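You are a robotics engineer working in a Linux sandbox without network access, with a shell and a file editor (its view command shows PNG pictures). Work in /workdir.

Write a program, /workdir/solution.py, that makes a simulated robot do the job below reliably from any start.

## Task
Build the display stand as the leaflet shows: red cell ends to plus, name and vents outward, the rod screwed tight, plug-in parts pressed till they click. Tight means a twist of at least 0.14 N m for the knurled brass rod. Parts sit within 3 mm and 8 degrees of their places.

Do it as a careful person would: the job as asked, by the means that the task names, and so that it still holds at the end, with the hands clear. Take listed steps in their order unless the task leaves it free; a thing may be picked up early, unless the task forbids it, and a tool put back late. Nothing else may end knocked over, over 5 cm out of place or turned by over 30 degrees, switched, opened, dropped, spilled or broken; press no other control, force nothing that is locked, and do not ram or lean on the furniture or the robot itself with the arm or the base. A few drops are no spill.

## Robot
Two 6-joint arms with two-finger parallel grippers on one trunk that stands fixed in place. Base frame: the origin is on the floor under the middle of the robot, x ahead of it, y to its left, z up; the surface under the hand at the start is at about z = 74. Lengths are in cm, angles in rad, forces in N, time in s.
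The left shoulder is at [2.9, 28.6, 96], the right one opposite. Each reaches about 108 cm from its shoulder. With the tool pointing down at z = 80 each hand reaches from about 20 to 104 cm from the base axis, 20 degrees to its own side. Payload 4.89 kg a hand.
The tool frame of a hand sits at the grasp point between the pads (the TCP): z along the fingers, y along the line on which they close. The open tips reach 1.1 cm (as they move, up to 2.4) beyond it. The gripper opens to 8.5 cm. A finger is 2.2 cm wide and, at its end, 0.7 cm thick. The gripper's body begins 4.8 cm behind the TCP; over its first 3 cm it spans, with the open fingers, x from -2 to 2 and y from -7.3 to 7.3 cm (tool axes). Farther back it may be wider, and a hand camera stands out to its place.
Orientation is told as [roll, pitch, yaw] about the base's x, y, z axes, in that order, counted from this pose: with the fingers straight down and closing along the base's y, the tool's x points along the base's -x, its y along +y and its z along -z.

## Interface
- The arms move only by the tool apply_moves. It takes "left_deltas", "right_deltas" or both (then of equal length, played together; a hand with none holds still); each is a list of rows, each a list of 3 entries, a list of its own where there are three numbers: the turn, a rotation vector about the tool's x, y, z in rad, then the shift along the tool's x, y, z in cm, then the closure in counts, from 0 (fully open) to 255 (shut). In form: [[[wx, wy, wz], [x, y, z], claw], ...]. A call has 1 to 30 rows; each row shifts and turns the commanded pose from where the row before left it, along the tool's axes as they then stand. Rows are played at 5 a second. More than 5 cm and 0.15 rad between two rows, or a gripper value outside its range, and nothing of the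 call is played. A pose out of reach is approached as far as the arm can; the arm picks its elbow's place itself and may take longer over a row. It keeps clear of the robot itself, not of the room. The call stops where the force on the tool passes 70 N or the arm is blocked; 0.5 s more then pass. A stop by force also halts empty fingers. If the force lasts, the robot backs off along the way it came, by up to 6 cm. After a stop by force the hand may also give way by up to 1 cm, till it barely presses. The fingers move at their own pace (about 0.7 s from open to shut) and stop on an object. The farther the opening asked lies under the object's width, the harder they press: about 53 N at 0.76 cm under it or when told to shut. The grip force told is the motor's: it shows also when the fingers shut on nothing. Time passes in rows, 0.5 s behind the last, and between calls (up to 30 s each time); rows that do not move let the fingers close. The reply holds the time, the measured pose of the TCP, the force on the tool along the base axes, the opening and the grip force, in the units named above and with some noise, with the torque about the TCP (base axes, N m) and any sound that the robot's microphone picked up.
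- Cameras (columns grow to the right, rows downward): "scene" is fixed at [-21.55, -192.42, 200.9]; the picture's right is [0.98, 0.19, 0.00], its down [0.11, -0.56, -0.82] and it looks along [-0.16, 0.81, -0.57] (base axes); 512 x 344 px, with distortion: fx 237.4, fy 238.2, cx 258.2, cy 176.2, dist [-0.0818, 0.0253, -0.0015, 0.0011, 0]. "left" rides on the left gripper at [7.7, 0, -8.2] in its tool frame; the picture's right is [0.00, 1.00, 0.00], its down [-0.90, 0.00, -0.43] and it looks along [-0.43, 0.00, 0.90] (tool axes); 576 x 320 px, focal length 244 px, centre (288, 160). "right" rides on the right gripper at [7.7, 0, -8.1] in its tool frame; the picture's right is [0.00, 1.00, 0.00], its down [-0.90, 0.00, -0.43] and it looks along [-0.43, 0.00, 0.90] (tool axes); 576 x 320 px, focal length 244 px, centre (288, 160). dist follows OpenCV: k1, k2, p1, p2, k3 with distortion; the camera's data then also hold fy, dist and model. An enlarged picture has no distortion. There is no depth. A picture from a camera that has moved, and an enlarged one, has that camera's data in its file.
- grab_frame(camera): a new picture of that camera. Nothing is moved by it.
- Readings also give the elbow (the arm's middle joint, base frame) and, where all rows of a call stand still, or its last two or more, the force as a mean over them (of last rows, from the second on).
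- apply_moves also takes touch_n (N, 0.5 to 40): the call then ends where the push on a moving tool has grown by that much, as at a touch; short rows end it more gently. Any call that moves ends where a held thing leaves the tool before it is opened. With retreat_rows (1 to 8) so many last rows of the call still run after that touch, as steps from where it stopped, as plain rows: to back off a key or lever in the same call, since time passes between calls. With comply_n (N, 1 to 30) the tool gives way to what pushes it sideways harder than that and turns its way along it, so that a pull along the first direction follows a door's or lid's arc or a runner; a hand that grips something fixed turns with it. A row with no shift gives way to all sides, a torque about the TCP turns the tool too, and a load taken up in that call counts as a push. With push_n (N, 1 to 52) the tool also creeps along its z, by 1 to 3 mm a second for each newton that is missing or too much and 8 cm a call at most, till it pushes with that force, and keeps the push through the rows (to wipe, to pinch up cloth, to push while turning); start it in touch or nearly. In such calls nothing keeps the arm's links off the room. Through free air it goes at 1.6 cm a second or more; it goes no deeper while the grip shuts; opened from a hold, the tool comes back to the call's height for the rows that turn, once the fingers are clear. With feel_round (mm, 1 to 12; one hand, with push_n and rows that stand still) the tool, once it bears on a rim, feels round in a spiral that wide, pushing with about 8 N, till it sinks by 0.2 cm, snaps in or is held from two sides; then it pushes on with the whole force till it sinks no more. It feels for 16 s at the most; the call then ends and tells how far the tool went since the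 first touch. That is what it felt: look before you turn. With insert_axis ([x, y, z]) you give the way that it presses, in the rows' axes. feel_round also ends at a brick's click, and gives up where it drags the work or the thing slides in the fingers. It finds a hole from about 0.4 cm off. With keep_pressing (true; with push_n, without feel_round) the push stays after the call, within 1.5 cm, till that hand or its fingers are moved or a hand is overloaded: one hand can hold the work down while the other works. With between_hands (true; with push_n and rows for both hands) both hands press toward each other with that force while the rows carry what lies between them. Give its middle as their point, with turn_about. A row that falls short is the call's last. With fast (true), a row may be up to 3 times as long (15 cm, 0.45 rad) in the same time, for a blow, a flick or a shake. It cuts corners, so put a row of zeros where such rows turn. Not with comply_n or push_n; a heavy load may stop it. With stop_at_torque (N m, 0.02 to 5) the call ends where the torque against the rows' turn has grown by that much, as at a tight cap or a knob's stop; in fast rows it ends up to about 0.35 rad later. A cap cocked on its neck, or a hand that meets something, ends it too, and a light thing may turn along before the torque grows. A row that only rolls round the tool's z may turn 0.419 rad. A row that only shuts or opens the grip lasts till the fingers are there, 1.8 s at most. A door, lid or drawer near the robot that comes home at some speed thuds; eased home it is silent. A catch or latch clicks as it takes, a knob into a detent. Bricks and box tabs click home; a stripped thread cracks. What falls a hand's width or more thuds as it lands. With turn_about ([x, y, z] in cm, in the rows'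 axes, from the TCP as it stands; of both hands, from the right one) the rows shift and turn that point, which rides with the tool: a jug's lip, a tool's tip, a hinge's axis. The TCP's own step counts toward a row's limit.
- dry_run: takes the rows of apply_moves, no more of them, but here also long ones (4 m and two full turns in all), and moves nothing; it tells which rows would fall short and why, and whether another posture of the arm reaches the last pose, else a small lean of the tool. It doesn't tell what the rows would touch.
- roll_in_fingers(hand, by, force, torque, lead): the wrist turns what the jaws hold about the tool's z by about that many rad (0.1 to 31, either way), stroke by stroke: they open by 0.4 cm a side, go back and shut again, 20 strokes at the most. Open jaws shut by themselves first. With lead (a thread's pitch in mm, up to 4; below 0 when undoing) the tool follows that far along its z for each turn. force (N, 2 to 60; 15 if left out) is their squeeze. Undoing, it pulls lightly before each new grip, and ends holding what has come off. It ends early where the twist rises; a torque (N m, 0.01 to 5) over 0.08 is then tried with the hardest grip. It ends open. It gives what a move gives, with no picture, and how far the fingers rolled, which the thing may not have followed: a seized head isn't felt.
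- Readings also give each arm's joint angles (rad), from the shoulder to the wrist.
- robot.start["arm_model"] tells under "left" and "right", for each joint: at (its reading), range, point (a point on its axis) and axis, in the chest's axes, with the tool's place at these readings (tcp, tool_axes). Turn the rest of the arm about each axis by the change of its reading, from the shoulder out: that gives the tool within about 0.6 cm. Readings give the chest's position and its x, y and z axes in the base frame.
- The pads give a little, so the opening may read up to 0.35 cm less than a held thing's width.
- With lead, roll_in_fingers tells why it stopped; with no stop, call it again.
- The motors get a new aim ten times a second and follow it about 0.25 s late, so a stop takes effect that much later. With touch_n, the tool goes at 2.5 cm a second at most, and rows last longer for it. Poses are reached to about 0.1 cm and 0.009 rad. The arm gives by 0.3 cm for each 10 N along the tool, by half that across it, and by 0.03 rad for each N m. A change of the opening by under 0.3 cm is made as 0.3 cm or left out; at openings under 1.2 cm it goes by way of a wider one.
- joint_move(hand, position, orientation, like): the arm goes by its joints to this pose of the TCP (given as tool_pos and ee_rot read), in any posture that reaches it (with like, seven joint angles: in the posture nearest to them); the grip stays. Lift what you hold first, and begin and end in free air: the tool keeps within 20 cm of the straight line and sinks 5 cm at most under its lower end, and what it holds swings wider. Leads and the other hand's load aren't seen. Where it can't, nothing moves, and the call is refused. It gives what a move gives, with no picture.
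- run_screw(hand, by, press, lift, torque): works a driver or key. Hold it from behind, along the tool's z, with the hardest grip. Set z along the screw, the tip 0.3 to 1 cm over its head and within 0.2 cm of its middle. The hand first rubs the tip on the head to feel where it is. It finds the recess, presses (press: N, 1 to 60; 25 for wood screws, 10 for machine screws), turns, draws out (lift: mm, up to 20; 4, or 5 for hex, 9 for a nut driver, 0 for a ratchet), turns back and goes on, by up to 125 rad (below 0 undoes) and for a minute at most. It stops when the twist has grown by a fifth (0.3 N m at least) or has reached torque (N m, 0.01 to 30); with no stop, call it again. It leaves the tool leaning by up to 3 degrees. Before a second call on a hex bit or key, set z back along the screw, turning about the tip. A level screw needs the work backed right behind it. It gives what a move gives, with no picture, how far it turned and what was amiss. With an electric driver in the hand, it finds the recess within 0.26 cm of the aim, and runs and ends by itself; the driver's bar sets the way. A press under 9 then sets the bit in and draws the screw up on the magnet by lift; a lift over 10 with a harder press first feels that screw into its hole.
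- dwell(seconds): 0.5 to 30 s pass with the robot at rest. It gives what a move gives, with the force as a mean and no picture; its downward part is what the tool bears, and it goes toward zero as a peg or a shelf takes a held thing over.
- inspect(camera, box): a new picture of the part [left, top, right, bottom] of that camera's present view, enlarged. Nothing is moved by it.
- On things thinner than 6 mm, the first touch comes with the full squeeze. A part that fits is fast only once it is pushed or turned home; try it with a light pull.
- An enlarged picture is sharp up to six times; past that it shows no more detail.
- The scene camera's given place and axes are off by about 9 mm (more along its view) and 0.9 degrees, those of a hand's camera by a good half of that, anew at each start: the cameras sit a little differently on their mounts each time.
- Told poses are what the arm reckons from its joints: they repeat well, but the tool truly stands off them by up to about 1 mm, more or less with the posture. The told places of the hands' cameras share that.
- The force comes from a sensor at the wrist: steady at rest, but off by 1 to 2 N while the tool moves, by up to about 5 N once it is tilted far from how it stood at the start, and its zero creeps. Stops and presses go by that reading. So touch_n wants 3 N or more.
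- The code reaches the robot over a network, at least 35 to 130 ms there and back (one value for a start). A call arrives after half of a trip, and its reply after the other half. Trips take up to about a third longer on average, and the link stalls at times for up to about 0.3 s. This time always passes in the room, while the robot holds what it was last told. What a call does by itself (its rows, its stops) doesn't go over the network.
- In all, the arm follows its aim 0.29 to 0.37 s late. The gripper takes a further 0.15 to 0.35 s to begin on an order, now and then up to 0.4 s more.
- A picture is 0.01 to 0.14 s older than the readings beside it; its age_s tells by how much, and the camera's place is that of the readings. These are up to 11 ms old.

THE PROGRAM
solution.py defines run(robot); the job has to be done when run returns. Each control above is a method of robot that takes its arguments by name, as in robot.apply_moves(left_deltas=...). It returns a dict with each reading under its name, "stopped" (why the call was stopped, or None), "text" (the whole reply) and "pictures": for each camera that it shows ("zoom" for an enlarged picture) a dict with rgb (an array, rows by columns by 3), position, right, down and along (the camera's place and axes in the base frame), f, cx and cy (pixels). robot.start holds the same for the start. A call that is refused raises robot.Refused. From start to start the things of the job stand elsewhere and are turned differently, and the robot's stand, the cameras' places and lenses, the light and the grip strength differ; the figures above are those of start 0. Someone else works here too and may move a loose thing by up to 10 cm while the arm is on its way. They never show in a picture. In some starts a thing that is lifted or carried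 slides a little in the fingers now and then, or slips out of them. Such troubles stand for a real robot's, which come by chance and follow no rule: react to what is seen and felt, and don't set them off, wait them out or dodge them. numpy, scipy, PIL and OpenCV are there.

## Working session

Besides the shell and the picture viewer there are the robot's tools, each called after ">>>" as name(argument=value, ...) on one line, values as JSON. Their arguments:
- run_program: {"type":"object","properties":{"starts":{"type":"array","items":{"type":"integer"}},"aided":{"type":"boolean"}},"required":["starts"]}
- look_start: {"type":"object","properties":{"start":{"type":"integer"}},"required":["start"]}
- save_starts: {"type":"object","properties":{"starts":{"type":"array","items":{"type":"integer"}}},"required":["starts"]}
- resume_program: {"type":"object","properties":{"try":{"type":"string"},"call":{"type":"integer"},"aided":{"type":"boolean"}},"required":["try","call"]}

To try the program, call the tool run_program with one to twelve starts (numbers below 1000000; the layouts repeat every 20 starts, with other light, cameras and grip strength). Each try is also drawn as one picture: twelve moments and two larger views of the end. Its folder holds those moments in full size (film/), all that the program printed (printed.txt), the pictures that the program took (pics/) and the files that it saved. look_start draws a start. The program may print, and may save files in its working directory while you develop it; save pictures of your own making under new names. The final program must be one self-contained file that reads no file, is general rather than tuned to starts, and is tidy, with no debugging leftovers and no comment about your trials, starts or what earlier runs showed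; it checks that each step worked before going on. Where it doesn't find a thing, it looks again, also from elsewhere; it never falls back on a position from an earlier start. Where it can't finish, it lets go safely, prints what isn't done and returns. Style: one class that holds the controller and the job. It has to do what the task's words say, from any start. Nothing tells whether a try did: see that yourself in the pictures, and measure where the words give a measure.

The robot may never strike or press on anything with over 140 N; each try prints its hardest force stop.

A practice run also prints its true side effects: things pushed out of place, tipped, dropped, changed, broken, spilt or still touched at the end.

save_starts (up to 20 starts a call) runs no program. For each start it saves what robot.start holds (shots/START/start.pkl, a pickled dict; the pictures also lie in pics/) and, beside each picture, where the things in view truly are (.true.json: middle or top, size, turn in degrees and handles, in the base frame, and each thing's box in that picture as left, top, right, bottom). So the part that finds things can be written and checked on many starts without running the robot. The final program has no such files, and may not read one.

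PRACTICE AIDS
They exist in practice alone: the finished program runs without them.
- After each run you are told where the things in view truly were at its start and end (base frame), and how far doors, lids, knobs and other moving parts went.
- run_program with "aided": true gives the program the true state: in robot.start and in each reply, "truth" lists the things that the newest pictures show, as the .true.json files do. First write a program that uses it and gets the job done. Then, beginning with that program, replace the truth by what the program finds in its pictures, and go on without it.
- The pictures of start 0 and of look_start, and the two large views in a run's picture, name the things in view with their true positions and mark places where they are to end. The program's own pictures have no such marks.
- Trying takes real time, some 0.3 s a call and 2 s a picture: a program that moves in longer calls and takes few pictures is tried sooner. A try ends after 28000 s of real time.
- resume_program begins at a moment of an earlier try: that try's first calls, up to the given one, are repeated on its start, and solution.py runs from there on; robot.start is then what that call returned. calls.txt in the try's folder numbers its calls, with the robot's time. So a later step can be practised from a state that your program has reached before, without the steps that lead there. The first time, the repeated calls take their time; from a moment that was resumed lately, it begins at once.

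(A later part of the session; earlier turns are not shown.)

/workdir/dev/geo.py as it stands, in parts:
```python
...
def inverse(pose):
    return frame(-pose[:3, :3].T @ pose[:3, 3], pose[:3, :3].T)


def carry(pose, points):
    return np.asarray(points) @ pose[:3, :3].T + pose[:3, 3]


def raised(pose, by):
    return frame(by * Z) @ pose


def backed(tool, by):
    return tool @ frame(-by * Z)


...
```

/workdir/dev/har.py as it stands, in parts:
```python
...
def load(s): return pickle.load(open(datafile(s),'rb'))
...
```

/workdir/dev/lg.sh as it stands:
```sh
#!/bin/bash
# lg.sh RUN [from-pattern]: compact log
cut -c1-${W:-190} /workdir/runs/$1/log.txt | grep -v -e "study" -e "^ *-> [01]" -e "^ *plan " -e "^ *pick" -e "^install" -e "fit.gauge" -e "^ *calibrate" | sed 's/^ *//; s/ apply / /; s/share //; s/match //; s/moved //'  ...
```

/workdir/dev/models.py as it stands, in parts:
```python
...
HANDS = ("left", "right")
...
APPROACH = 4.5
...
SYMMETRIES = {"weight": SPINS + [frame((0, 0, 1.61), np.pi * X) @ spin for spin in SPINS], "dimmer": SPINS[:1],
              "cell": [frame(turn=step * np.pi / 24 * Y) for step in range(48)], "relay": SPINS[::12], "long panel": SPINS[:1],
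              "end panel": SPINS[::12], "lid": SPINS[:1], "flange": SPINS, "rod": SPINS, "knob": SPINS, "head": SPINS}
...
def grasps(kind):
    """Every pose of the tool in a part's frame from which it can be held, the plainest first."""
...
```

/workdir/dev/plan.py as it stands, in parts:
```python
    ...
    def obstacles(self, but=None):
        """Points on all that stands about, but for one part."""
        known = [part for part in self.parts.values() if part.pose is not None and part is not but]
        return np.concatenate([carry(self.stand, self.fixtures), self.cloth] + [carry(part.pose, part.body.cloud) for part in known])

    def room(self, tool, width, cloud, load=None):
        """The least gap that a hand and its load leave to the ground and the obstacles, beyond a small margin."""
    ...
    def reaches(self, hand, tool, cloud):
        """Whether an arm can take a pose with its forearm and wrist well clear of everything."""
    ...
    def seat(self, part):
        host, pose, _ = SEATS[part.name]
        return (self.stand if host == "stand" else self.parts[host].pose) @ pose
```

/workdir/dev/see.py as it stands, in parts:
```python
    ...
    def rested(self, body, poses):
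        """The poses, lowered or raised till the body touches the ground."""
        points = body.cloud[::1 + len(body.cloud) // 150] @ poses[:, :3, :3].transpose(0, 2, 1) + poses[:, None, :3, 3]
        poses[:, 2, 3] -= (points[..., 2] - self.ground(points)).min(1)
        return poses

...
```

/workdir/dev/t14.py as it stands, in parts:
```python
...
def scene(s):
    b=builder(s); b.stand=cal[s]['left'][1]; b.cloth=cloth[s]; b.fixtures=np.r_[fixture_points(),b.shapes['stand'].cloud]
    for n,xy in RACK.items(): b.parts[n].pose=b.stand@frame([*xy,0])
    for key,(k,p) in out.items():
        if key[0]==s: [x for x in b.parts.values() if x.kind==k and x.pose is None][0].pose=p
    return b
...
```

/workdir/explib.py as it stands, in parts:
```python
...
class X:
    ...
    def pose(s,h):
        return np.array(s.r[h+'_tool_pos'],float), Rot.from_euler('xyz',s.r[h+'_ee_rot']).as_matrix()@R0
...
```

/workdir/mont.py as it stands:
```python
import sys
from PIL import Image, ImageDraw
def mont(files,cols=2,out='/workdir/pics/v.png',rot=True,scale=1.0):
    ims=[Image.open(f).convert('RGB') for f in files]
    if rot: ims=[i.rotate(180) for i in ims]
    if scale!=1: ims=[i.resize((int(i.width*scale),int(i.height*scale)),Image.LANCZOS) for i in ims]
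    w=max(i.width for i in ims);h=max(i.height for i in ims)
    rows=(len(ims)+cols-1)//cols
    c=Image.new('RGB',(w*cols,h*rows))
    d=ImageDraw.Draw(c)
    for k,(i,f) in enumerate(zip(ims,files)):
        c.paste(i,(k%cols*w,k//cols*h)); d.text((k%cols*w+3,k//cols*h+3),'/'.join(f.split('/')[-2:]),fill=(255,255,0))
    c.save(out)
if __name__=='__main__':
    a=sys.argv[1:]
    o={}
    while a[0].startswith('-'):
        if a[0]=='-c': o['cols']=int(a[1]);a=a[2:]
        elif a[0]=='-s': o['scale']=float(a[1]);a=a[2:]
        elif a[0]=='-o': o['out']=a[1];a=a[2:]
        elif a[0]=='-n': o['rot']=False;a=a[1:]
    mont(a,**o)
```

View /workdir/start0/pics/000_left.png

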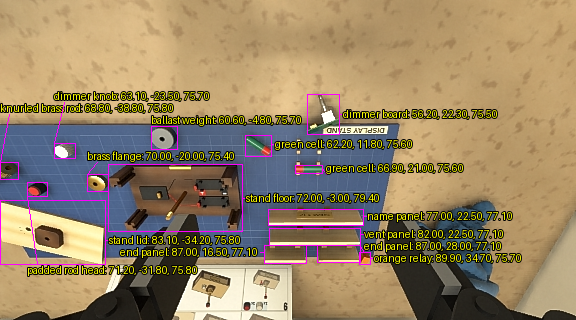

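View /workdir/runs/015_start0/film.png

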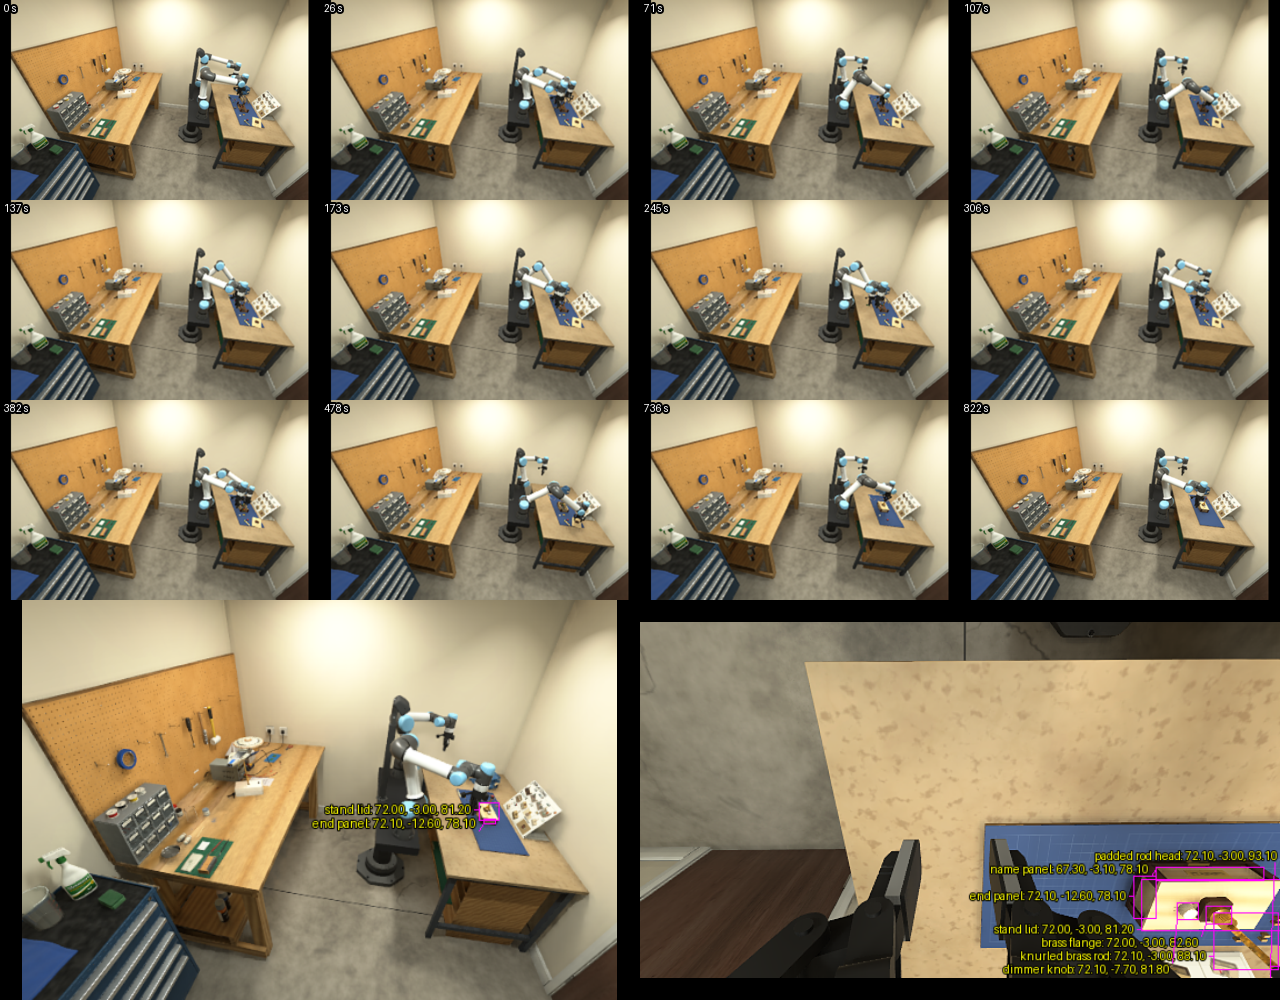

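```bash
cd /workdir/dev && W=170 ./lg.sh 015_start0 | head -150
```

```text
fit[identify] weight #50 0.87 0.81 [.001 -.001 -.] [. . -.001]
fit[glance] weight #53 1.00 0.75 [.039 .012 -.032] [. . .002]
fit[glance] weight #56 0.99 0.37 [-.002 -.018 -.031] [-. . .003]
fit[weigh_up] weight #59 0.94 0.62 [-.005 .052 .01] [-.002 .002 -.]
insert weight @59
fit[weigh_up] weight #61 0.98 0.79 [-.006 -.009 .033] [.002 -.003 .]
fit[host_pose] stand #62 0.87 0.34 [.024 -.001 -.005] [-. . -.]
settle x3 off [.01 .01 .04] rot [-.001 .001 .004] p[72.47 -3.88 87.12]
#66 t107 r n30 push6 comp1 p[72.45 -3.91 80.43] f[0.1, 0.0, -1.2] w3.91 
#67 t111 r n17 push6 comp1 p[72.51 -3.9 78.73] f[-0.7, -0.3, 6.8] w3.91 
fit[glance] weight #71 1.00 -0.46 [.031 -.019 .013] [-. . .]
fit[identify] cell #76 0.91 0.89 [-.002 .003 .012] [. -. .002]
fit[glance] cell #79 0.95 0.86 [-.004 -.003 -.005] [-.001 . .005]
fit[glance] cell #82 0.89 0.73 [-.006 .01 .015] [-.001 . .002]
fit[weigh_up] cell #85 0.91 0.40 [-.034 .021 .002] [-.002 -.001 -.009]
insert front cell @85
fit[weigh_up] cell #87 0.95 0.48 [.023 -.009 .019] [-.002 -.001 .001]
fit[host_pose] stand #88 0.88 0.50 [.006 .001 -.022] [-. . .]
settle x1 off [.03 -.02 -.06] rot [.004 .003 -.001] p[70.15 2.53 80.53]
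#90 t149 l n8 push4 comp1 p[70.19 2.54 79.67] f[-1.1, 0.5, 3.6] w1.39 
#91 t152 l n8 push20 p[70.18 2.53 79.09] f[-5.0, 2.5, 19.8] w1.39 heard: snap
fit[glance] cell #95 0.96 0.91 [.018 .05 .026] [-. . .]
fit[glance] cell #102 0.96 0.83 [.005 -.027 -.] [-. . -.001]
fit[glance] cell #105 0.93 0.75 [.015 .002 -.021] [-. . .001]
fit[weigh_up] cell #108 0.99 0.60 [-.005 .037 -.001] [-.002 .001 -.001]
insert back cell @108
fit[weigh_up] cell #110 0.96 0.45 [-.003 .014 .006] [.002 . .001]
fit[host_pose] stand #111 0.90 0.57 [-.009 -.01 .] [. . -.]
settle x1 off [-. -.04 .01] rot [.001 -. -.002] p[73.92 2.47 80.51]
#113 t186 l n8 push4 comp1 p[73.94 2.53 79.71] f[0.1, 0.8, 2.7] w1.39 
#114 t189 l n8 push20 p[73.97 2.49 79.11] f[-4.6, 2.8, 19.9] w1.39 heard: snap
fit[glance] cell #118 0.93 0.85 [.019 .027 .002] [.001 . -.002]
fit[glance] dimmer #125 0.71 0.36 [.026 -.037 .022] [.001 .001 -.001]
fit[glance] dimmer #128 0.79 0.23 [-.021 -.013 -.017] [.001 . -.]
fit[weigh_up] dimmer #131 0.64 0.03 [.009 .039 -.01] [.001 .002 .009]
set_down <[52.03 3.01 73.95] 0> @131
fit[weigh_up] dimmer #133 0.62 0.21 [-.004 .003 .009] [-.001 -.001 -.002]
creep 0.45 6 off [-.01 .03 -.] rot [.001 .001 .001] z 78.57 f[0.6, -0.6, -0.1]
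#135 t224 l n11 touc3 p[53.34 .84 78.33] f[0.5, -0.8, 0.7] w0.88 stopped in row 5: TOUCH
creep 0.08 3 off [.01 .03 .56] rot [.001 -. .] z 78.33 f[0.5, -0.8, 0.7]
fit[identify] dimmer #141 0.75 0.68 [-.002 -.002 -.004] [-. . -.001]
fit[glance] dimmer #144 0.78 0.73 [.039 -.021 .029] [-. -. .]
fit[glance] dimmer #147 0.78 0.58 [-.038 -.01 .015] [. . .003]
fit[weigh_up] dimmer #150 0.79 0.45 [-.002 .006 .018] [-. . .005]
insert dimmer @150
fit[weigh_up] dimmer #152 0.81 0.57 [-.012 -.004 .016] [-. .001 .001]
fit[host_pose] stand #153 0.91 0.32 [-.023 -.025 .003] [. . .]
settle x1 off [. -.01 .07] rot [.003 -.004 -.002] p[72.02 -7.74 80.38]
#155 t254 l n8 push4 comp1 p[72. -7.76 79.51] f[-0.7, 0.0, 4.2] w2.01 
#156 t257 l n8 push20 p[72.05 -7.79 79.49] f[-3.6, 0.8, 19.0] w2.01 
#157 t259 l n8 push35 p[72.05 -7.77 79.36] f[-9.2, 6.3, 36.1] w2.01 heard: snap
fit[glance] dimmer #161 0.75 0.71 [.025 -.004 .019] [. .001 -.004]
fit[identify] relay #165 0.86 0.37 [. -. -.003] [. . -.]
fit[glance] relay #168 0.99 0.94 [.015 -.027 -.041] [-. -. .001]
fit[glance] relay #171 0.91 0.95 [-.001 .002 -.056] [-. -.001 .002]
fit[weigh_up] relay #174 1.00 0.41 [.029 .028 -.003] [.001 -.002 -.002]
insert relay @174
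fit[weigh_up] relay #176 0.94 0.50 [-.009 -. -.001] [.002 -.001 -.002]
fit[host_pose] dimmer #177 0.75 0.32 [.013 .033 .071] [-.003 -.004 -.]
settle x1 off [.04 -.03 -.03] rot [.003 .001 .001] p[72.03 -10.95 80.91]
#179 t293 l n8 push4 comp1 p[72.07 -11. 80.48] f[-0.9, -0.3, 4.1] w1.5 
#180 t295 l n8 push20 p[72.04 -10.99 80.18] f[-4.4, 3.2, 18.8] w1.5 
#181 t298 l n8 push35 p[72.07 -11. 79.88] f[-7.7, 5.5, 34.2] w1.5 heard: snap
fit[glance] relay #185 0.94 0.39 [.034 -.011 -.012] [. -. .003]
fit[identify] long panel #189 0.92 0.17 [-.007 .002 -.034] [. -. .001]
fit[glance] long panel #192 0.98 -0.03 [.032 .03 .004] [. . -.001]
fit[glance] long panel #195 0.95 0.11 [-.005 -.015 .011] [. . .]
fit[weigh_up] long panel #198 0.93 0.08 [.011 .008 -.002] [-. .002 -.]
insert name panel @198
fit[weigh_up] long panel #200 0.97 0.09 [-.013 -.005 -.001] [-. -.002 .002]
fit[host_pose] stand #201 0.90 0.22 [.069 -.007 -.008] [-. . .001]
settle x4 off [-. -.03 -.] rot [.004 .001 -.001] p[67.25 -.04 85.4]
#206 t339 l n30 push6 comp1 p[67.28 -.03 81.72] f[-0.1, -0.3, 0.5] w0.61 
#207 t343 l n13 push6 comp1 p[67.29 -.04 80.75] f[0.0, -1.3, 3.7] w0.61 
fit[glance] long panel #211 1.00 0.43 [.05 .001 .007] [-. . -.002]
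fit[identify] long panel #215 0.92 0.02 [-.002 . -.055] [. -. -.001]
fit[glance] long panel #218 0.99 -0.07 [.017 .039 -.002] [. . .001]
fit[glance] long panel #221 0.98 0.07 [.002 -.015 .007] [. -. -.001]
fit[weigh_up] long panel #224 0.95 0.00 [.007 .003 -.002] [-. .002 .]
insert vent panel @224
fit[weigh_up] long panel #226 0.97 0.04 [-.013 .013 -.009] [-.001 . .]
fit[host_pose] stand #227 0.80 0.28 [.005 -.008 -.002] [-. . .]
settle x1 off [.04 .01 .07] rot [.001 .001 -.001] p[76.86 -.02 85.44]
#229 t379 l n30 push6 comp1 p[76.9 .01 80.83] f[-0.6, 0.8, 5.3] w0.61 
fit[glance] long panel #233 1.00 0.15 [.01 .024 .011] [-. . -.]
fit[identify] end panel #237 0.78 0.55 [-.006 . -.075] [. -. -.]
fit[glance] end panel #240 0.97 0.36 [.025 .011 -.002] [. . -.]
fit[glance] end panel #243 0.91 0.19 [-. .013 -.001] [. -. .001]
fit[weigh_up] end panel #246 0.87 0.07 [.009 .035 -.009] [-. .01 -.]
insert left panel @246
fit[weigh_up] end panel #248 0.89 0.15 [-.01 -.012 .014] [.005 -. -.001]
fit[host_pose] stand #249 0.85 0.16 [.002 -.024 .012] [. -. -.001]
settle x1 off [-.04 .02 -.07] rot [.003 .001 -.002] p[72.17 6.52 85.87]
#251 t416 l n30 push6 comp1 p[72.16 6.57 81.27] f[0.6, -2.2, 4.8] w0.61 
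fit[glance] end panel #255 1.00 0.44 [. .044 .015] [-. -. -.003]
fit[identify] end panel #259 0.82 0.07 [-.004 .001 -.065] [-. -. -.]
fit[glance] end panel #262 0.97 0.59 [.007 -.017 -.] [-. . .001]
fit[glance] end panel #265 0.95 0.33 [-.002 -.038 .003] [. -. -.]
fit[weigh_up] end panel #268 0.90 0.18 [-.013 -.032 -.034] [-. -.002 .002]
insert right panel @268
fit[weigh_up] end panel #270 0.88 0.09 [.005 .007 -.009] [. .002 -.]
fit[host_pose] stand #271 0.81 0.16 [-.002 .045 .006] [. -. .001]
settle x3 off [.04 .01 .02] rot [.005 .002 .001] p[72.15 -12.64 85.96]
#275 t454 l n30 push6 comp1 p[72.15 -12.67 81.26] f[-0.9, 0.2, 5.8] w0.61 
fit[glance] end panel #279 1.00 0.38 [. -.01 .018] [. -. -.001]
fit[identify] lid #284 0.97 0.61 [-.003 -.004 .001] [-. . .]
fit[glance] lid #287 0.98 0.65 [-.011 -.015 -.023] [.001 -. -.001]
fit[glance] lid #290 0.96 0.58 [.022 .001 -.001] [.001 -. .]
fit[weigh_up] lid #293 0.92 0.55 [-.049 .015 -.003] [.001 -. -.003]
insert lid @293
fit[weigh_up] lid #295 0.93 0.56 [.002 .012 .033] [-. -.002 .001]
fit[host_pose] stand #296 0.00 -0.62 [. . .] [. . .]
settle x1 off [-.01 -.03 -.] rot [.003 -.001 -.] p[72.09 -2.99 87.22]
#298 t496 r n30 push6 comp1 p[71.99 -3.01 83.18] f[0.3, 0.8, 3.9] w4.79 
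fit[glance] lid #302 0.97 0.64 [-.075 -.034 -.004] [.001 -. -.002]
fit[identify] flange #306 0.94 0.51 [-.003 .001 -.001] [-. -. -.001]
fit[glance] flange #309 0.91 0.74 [.022 -.001 .] [. -.001 .002]
fit[glance] flange #312 0.96 0.73 [.001 .013 -.01] [-. -. .001]
fit[weigh_up] flange #315 0.98 0.76 [-.018 .017 -.028] [.008 -.001 .]
insert flange @315
fit[weigh_up] flange #317 0.97 0.80 [.05 .014 .038] [.001 . .]
fit[host_pose] stand #318 0.76 -0.67 [.012 .012 .005] [-. -. .]
settle x2 off [-. .05 -.03] rot [-.003 .003 -.001] p[72.15 -3.03 87.04]
#321 t535 r n21 push6 comp1 p[72.24 -2.98 84.79] f[-1.3, -0.6, 5.6] w3.4 
fit[glance] flange #325 0.95 0.81 [-.066 .016 .018] [. -.001 .001]
fit[glance] rod #332 0.71 0.52 [.026 -.014 .009] [. . -.01]
fit[glance] rod #335 0.83 0.61 [.038 .024 -.014] [-. -. .013]
fit[weigh_up] rod #338 0.94 0.75 [.044 .04 -.021] [-.001 . -.008]
set_down <[52.07 -9.01 73.97] 0> @338
fit[weigh_up] rod #340 0.95 0.59 [.009 -. -.009] [-.002 -.001 .001]
creep 0.45 6 off [.06 .05 .06] rot [-.001 .001 -.006] z 79.67 f[1.4, 0.4, -0.8]
#342 t569 r n12 touc3 p[50.2 -9.04 79.09] f[1.4, 0.3, 0.4] w1.05 stopped in row 12: TOUCH
creep 0.08 3 off [.08 .02 .28] rot [-.001 .001 .003] z 79.09 f[1.4, 0.3, 0.4]
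fit[identify] rod #348 0.91 0.73 [-. -.002 -.003] [-. . .001]
fit[glance] rod #351 0.86 0.88 [-.022 .014 .007] [-. -.001 .001]
fit[glance] rod #354 0.88 0.88 [.022 .022 .018] [-. . -.005]
fit[weigh_up] rod #357 0.89 0.90 [-.06 .039 -.003] [-.005 .004 .]
insert rod @357
fit[weigh_up] rod #359 0.87 0.84 [-.005 .021 .028] [.001 .003 -.]
fit[host_pose] stand #360 0.77 -0.70 [-.011 -.012 .005] [-. -. .]
settle x1 off [.02 .03 -.01] rot [. .002 .004] p[72.05 -3.06 92.16]
screw @361
#362 t597 r n12 push4 comp1 p[72. -3.05 91.72] f[-1.3, 0.1, 3.4] w1.05 
{'stopped': None, 'time': 663.3, 'right_tool_pos': [72.04, -3.03, 91.39], 'right_ee_rot': [0.0, 0.016, -2.258], 'right_force': [0.0, 0.7, -0.4], 'right_mean force':
#364 t663 roll_ r n0 by20 forc30 torq0.22 lead1.25 p[72.04 -3.03 91.39] f[0.0, 0.7, -0.4] w1.6 fingers rolled: 17.977 | strokes: 7
{'stopped': 'the twist at the wrist rose to the torque asked for', 'time': 735.8, 'right_tool_pos': [72.08, -3.02, 91.02], 'right_ee_rot': [0.0, -0.001, -1.786], 'r
#365 t736 roll_ r n0 by20 forc30 torq0.22 lead1.25 p[72.08 -3.02 91.02] f[0.1, 0.0, -0.7] w1.6 fingers rolled: 15.097 | strokes: 7 | stopped: the twist at the wrist
fit[glance] rod #369 0.89 0.73 [.04 .018 .008] [. .001 .001]
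fit[identify] knob #373 0.52 0.73 [-.012 -.005 .018] [. . .035]
fit[glance] knob #376 0.40 0.87 [.048 .022 -.008] [. . -.002]
```

```bash
cd /workdir/dev && export OMP_NUM_THREADS=1 OPENBLAS_NUM_THREADS=1 && cat > t16.py <<'EOF'
from t14 import *
for s in range(20):
    b=scene(s); o=f"{s} stand {b.stand[:2,3].round(0)} "
    for n in ('dimmer','relay','rod'):
        p=b.parts[n]
        if p.pose is None: continue
        loc=inverse(b.stand)@p.pose
        o+=f"| {n} {carry(loc,p.body.middle).round(1)} up{p.pose[2,:3].round(2)} zdir{np.degrees(np.arctan2(p.pose[1,2],p.pose[0,2])):.0f} " if p.pose[2,2]<.95 and (n!='rod') else ''
    print(o)
EOF
python3 t16.py
```

```text
0 stand [72. -3.] | dimmer [-15.9  25.3   0.6] up[ 0.88  0.   -0.47] zdir-158 
1 stand [67.  2.] | dimmer [-4.  31.9  1.1] up[ 0.95  0.   -0.32] zdir85 
2 stand [67. -3.] | dimmer [-3.2 31.6  1. ] up[ 0.95 -0.   -0.32] zdir-52 
3 stand [62. -3.] | dimmer [-17.1  35.6   0.2] up[ 0.95 -0.   -0.32] zdir-171 | relay [ 3.5 42.3  0. ] up[1. 0. 0.] zdir83 
4 stand [62. -8.] | dimmer [-11.6  36.    1. ] up[ 1.    0.   -0.05] zdir-7 
5 stand [62.  2.] | dimmer [-10.4  32.2   0.8] up[ 0.95  0.   -0.32] zdir94 
6 stand [72.  2.] | dimmer [-11.   33.6   1.1] up[ 0.95  0.01 -0.32] zdir103 
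7 stand [57.  7.] | dimmer [-16.3  33.4   0.5] up[ 0.88 -0.29 -0.37] zdir-141 | relay [ 6.1 41.9 -0.3] up[ 1. -0.  0.] zdir95 
8 stand [72. -3.] | dimmer [-16.2  35.1   0.5] up[ 0.91 -0.2  -0.36] zdir-108 | relay [ 8.  41.7  0. ] up[-1. -0.  0.] zdir117 
9 stand [77. -8.] | dimmer [-14.   35.5   0.7] up[ 0.99 -0.   -0.15] zdir-5 
10 stand [67. -3.] | dimmer [-18.   29.4  -0. ] up[ 0.95  0.   -0.32] zdir97 
11 stand [62. -8.] | dimmer [-17.3  30.3   0.1] up[ 0.95  0.   -0.32] zdir-41 | relay [ 8.1 41.8 -0.2] up[ 1. -0. -0.] zdir110 
12 stand [72. -3.] | dimmer [-19.1  32.7   0.3] up[ 0.95  0.   -0.32] zdir-150 
13 stand [62.  2.] | dimmer [-16.9  34.5   0.6] up[ 0.91 -0.22 -0.36] zdir-144 
14 stand [67. -3.] | dimmer [-13.2  33.9   0.8] up[ 1.   -0.01 -0.06] zdir15 
15 stand [62. -8.] | dimmer [-9.1 28.7  1.1] up[ 0.95  0.   -0.32] zdir-109 
16 stand [77. -3.] | dimmer [-26.8  15.1  -0. ] up[ 0.95 -0.   -0.31] zdir22 
17 stand [62. -8.] | dimmer [-19.2  31.2   0.3] up[ 0.95  0.   -0.32] zdir-109 
18 stand [57.  2.] | dimmer [-17.2  30.7   0.7] up[ 0.92 -0.17 -0.36] zdir-113 
19 stand [ 77. -13.] | dimmer [-30.7  23.3   0.4] up[ 0.95  0.   -0.32] zdir-136 
```

```bash
cd /workdir/dev && export OMP_NUM_THREADS=1 OPENBLAS_NUM_THREADS=1 && cat > t17.py <<'EOF'
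from t14 import *
s=int(sys.argv[1]); name=sys.argv[2]
b=scene(s)
for p in b.parts.values():
    if p.name==name: break
    p.pose=b.seat(p); p.seated=True
part=p; cloud=b.obstacles(part); whole=np.r_[cloud, carry(part.pose, part.body.cloud)]
print('low',carry(part.pose,part.body.corners)[:,2].min(), 'rest', b.rested(part.body,part.pose[None].copy())[0,2,3]-part.pose[2,3])
n=0
for g in grasps(part.kind):
    for sym in SYMMETRIES[part.kind]:
        tool=part.pose@sym@g.pose
        if tool[2,2]>-.3 or abs(tool[2,1])>.5: continue
        checks = [(tool, g.width + 0.8, cloud), (tool, g.width, cloud)]+[(backed(tool, by), g.width + 0.8, whole) for by in (0, 1.5, 3, APPROACH)]+[(raised(tool, by), g.width, cloud) for by in (1.5,4)]
        r=np.array([b.room(*c) for c in checks])
        if r.min()>float(sys.argv[3]) and tool[0,0]<0.3:
            print(f"w{g.width} tilt {np.degrees(np.arccos(-tool[2,2])):.0f} lean {np.degrees(np.arccos(-g.pose[2,2])):.0f} p{g.pose[:3,3].round(1)}",r.round(2),[bool(b.reaches(h,tool,cloud)) for h in HANDS]); n+=1
    if n>14: break
EOF
python3 t17.py 13 dimmer -0.25; python3 t17.py 7 dimmer -0.25
```

```text
low 73.93332901083348 rest -0.06809558684238937
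w0.88 tilt 48 lean 65 p[2.  1.3 4. ] [-0.2 -0.2 -0.2  0.4  1.5  1.5  1.3  1.5] [False, True]
w0.88 tilt 43 lean 70 p[2.1 1.3 3.9] [-0.14 -0.05 -0.14  0.46  1.5   1.5   1.45  1.5 ] [False, True]
w0.88 tilt 43 lean 70 p[2.1 1.3 4.2] [-0.24 -0.16 -0.24  0.52  1.5   1.5   1.34  1.5 ] [False, True]
w0.88 tilt 48 lean 65 p[2.2 1.3 4.1] [-0.07 -0.07 -0.07  0.51  1.5   1.5   1.43  1.5 ] [False, True]
w0.88 tilt 48 lean 65 p[2.2 1.3 4.4] [-0.18 -0.18 -0.18  0.56  1.5   1.5   1.32  1.5 ] [False, True]
w0.88 tilt 43 lean 70 p[2.3 1.3 3.9] [ 0.01  0.09 -0.01  0.57  1.5   1.5   1.5   1.5 ] [False, True]
w0.88 tilt 43 lean 70 p[2.3 1.3 4.2] [-0.1  -0.01 -0.1   0.6   1.5   1.5   1.49  1.5 ] [False, True]
low 73.95355843908098 rest -0.11788106819989252
w0.88 tilt 45 lean 70 p[2.3 1.3 3.9] [-0.13 -0.02 -0.13  0.57  1.5   1.5   1.48  1.5 ] [False, True]
w0.88 tilt 45 lean 70 p[2.3 1.3 4.2] [-0.24 -0.13 -0.24  0.6   1.5   1.5   1.37  1.5 ] [False, True]
```

```bash
cd /workdir/dev && cat mont.py; ls ../runs/015_start0/pics | sed -n 1,400p | grep png | tr '\n' ' ' | cut -c1-1500; sed -n 186,196p ../runs/015_start0/calls.txt | cut -c1-150; cat ../shots/0/pics/*left.true.json | python3 -c "
import json,sys
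d=json.load(sys.stdin)
for t in (d if isinstance(d,list) else d.get('things',d)): print(t) if 'panel' in str(t) or 'knob' in str(t) else 0"
```

```text
import sys,glob,cv2,numpy as np
cols=int(sys.argv[1]); size=int(sys.argv[2]); files=[f for p in sys.argv[3:] for f in sorted(glob.glob(p))]
ims=[]
for f in files:
    im=cv2.imread(f)
    if '/pics/' in f and 'scene' not in f: im=np.ascontiguousarray(im[::-1,::-1])
    sc=size/im.shape[1]; im=cv2.resize(im,None,fx=sc,fy=sc,interpolation=cv2.INTER_AREA if sc<1 else cv2.INTER_CUBIC)
    p=f.split('/'); run=[x for x in p if '_start' in x]
    cv2.putText(im,(run[0].split('start')[1]+' ' if run else '')+p[-1].replace('fit_','')[:-4],(2,12),0,.4,(255,255,255),1,cv2.LINE_AA); ims.append(im)
h=max(i.shape[0] for i in ims);w=max(i.shape[1] for i in ims)
c=np.zeros(((len(ims)+cols-1)//cols*h,cols*w,3),np.uint8)
for k,i in enumerate(ims): c[k//cols*h:k//cols*h+i.shape[0],k%cols*w:k%cols*w+i.shape[1]]=i
cv2.imwrite('/workdir/pics/v.png',c); print(len(ims),c.shape)
056_zoom.png 058_zoom.png 061_zoom.png 065_zoom.png 069_zoom.png 072_zoom.png 075_zoom.png 076_zoom.png 087_zoom.png 091_zoom.png 093_zoom.png 097_zoom.png 101_zoom.png 104_zoom.png 107_zoom.png 108_zoom.png 116_zoom.png 118_zoom.png 121_zoom.png 124_zoom.png 128_zoom.png 131_zoom.png 134_zoom.png 135_zoom.png 143_zoom.png 145_zoom.png 147_zoom.png 151_zoom.png 154_zoom.png 157_zoom.png 160_zoom.png 167_zoom.png 169_zoom.png 172_zoom.png 175_zoom.png 179_zoom.png 181_zoom.png 182_zoom.png 191_zoom.png 193_zoom.png 195_zoom.png 199_zoom.png 202_zoom.png 205_zoom.png 208_zoom.png 209_zoom.png 217_zoom.png 220_zoom.png 222_zoom.png 225_zoom.png 228_zoom.png 232_zoom.png 234_zoom.png 235_zoom.png 246_zoom.png 248_zoom.png 250_zoom.png 253_zoom.png 257_zoom.png 260_zoom.png 262_zoom.png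 263_zoom.png 270_zoom.png 272_zoom.png 274_zoom.png 277_zoom.png 280_zoom.png 284_zoom.png 286_zoom.png 287_zoom.png 293_zoom.png 295_zoom.png 298_zoom.png 301_zoom.png 304_zoom.png 307_zoom.png 309_zoom.png 310_zoom.png 319_zoom.png 322_zoom.png 324_zoom.png 327_zoom.png 331_zoom.png 334_zoom.png 336_zoom.png 337_zoom.png 343_zoom.png 346_zoom.png 348_zoom.png 351_zoom.png 354_zoom.png 357_zoom.png 359_zoom.png 360_zoom.png 368_zoom.png 370_zoom.png 372_zoom.png 375_zoom.png 378_zoom.png 381_zoom.png 384_zoom.png 390_zoom.png 392_zoom.png 395_zoom.png 398_zoom.png 401_zoom.png 403_zoom.png 404_zoom.png 416_zoom.png 418_zoom.png 420_zoom.png 423_zoom.png 426_zoom.png 429_zoom.png 431_zoom.png 432_z
186 306.4 s apply_moves
187 306.7 s inspect
188 309.0 s apply_moves
189 309.1 s inspect
190 311.6 s apply_moves
191 315.1 s apply_moves
192 315.2 s inspect
193 317.9 s apply_moves
194 320.0 s apply_moves
195 320.1 s inspect
196 321.6 s apply_moves
{'name': 'name panel', 'centre': [77.0, 22.5, 77.1], 'size': [18.2, 0.6, 4.4], 'yaw': -90.0, 'tilt': 0, 'foot_top_z': [74.9, 79.3], 'box': [268, 209, 363, 225]}
{'name': 'vent panel', 'centre': [82.0, 22.5, 77.1], 'size': [18.2, 0.6, 4.4], 'yaw': -90.0, 'tilt': 0, 'foot_top_z': [74.9, 79.3], 'box': [269, 228, 360, 245]}
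{'name': 'end panel', 'centre': [87.0, 28.0, 77.1], 'size': [8.7, 0.6, 4.4], 'yaw': -90.0, 'tilt': 0, 'foot_top_z': [74.9, 79.3], 'box': [317, 245, 360, 262]}
{'name': 'end panel', 'centre': [87.0, 16.5, 77.1], 'size': [8.7, 0.6, 4.4], 'yaw': -90.0, 'tilt': 0, 'foot_top_z': [74.9, 79.3], 'box': [264, 245, 306, 263]}
{'name': 'dimmer knob', 'centre': [63.1, -23.5, 75.7], 'size': [2.4, 2.4, 1.6], 'yaw': 113.0, 'tilt': 0, 'foot_top_z': [74.9, 76.5], 'box': [54, 143, 75, 158]}
```

```bash
cd /workdir/runs/015_start0/pics && python3 /workdir/dev/mont.py 3 440 $PWD/2{08,09,17,34,35,46,53,57,62}_zoom.png
```

```text
9 (732, 1320, 3)
```

View /workdir/pics/v.png

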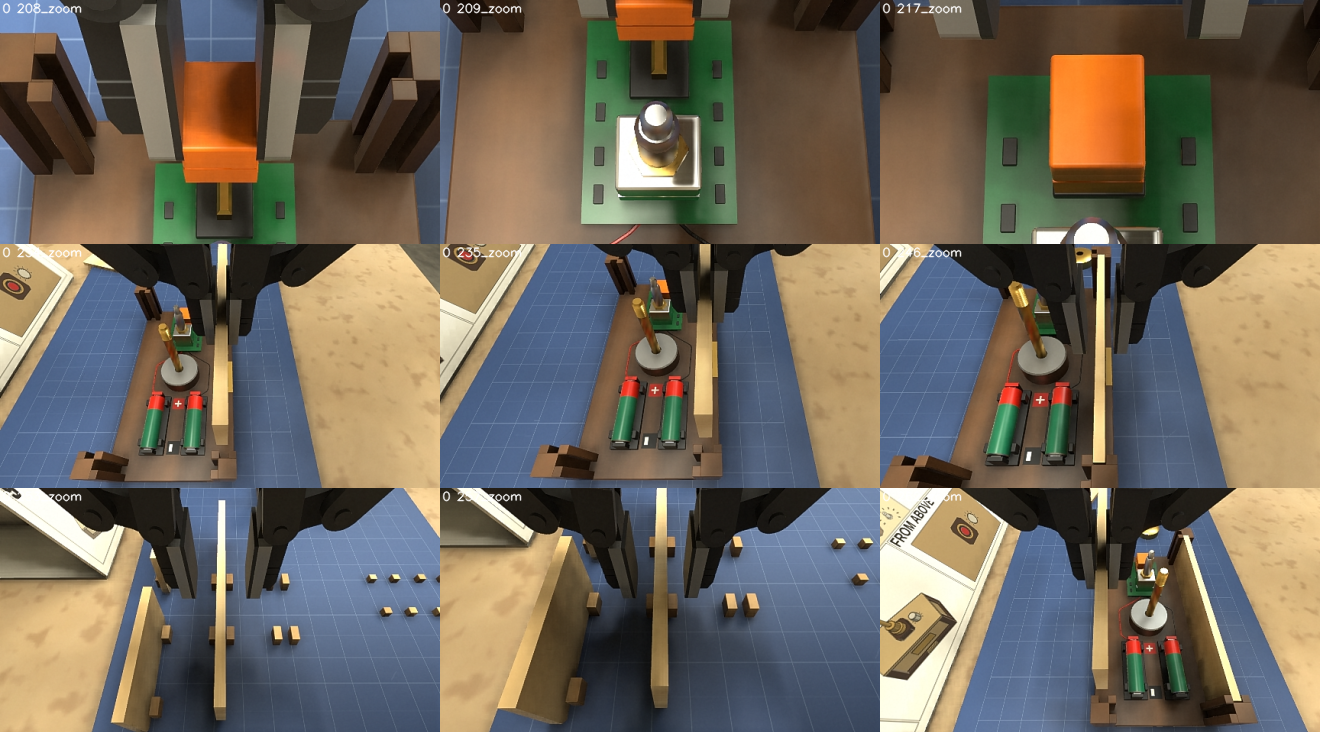

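```bash
cd /workdir/runs/015_start0/pics && python3 /workdir/dev/mont.py 3 440 $PWD/2{20,22,48,50,72,74}_zoom.png $PWD/4{01,03,04}_zoom.png
```

```text
9 (732, 1320, 3)
```

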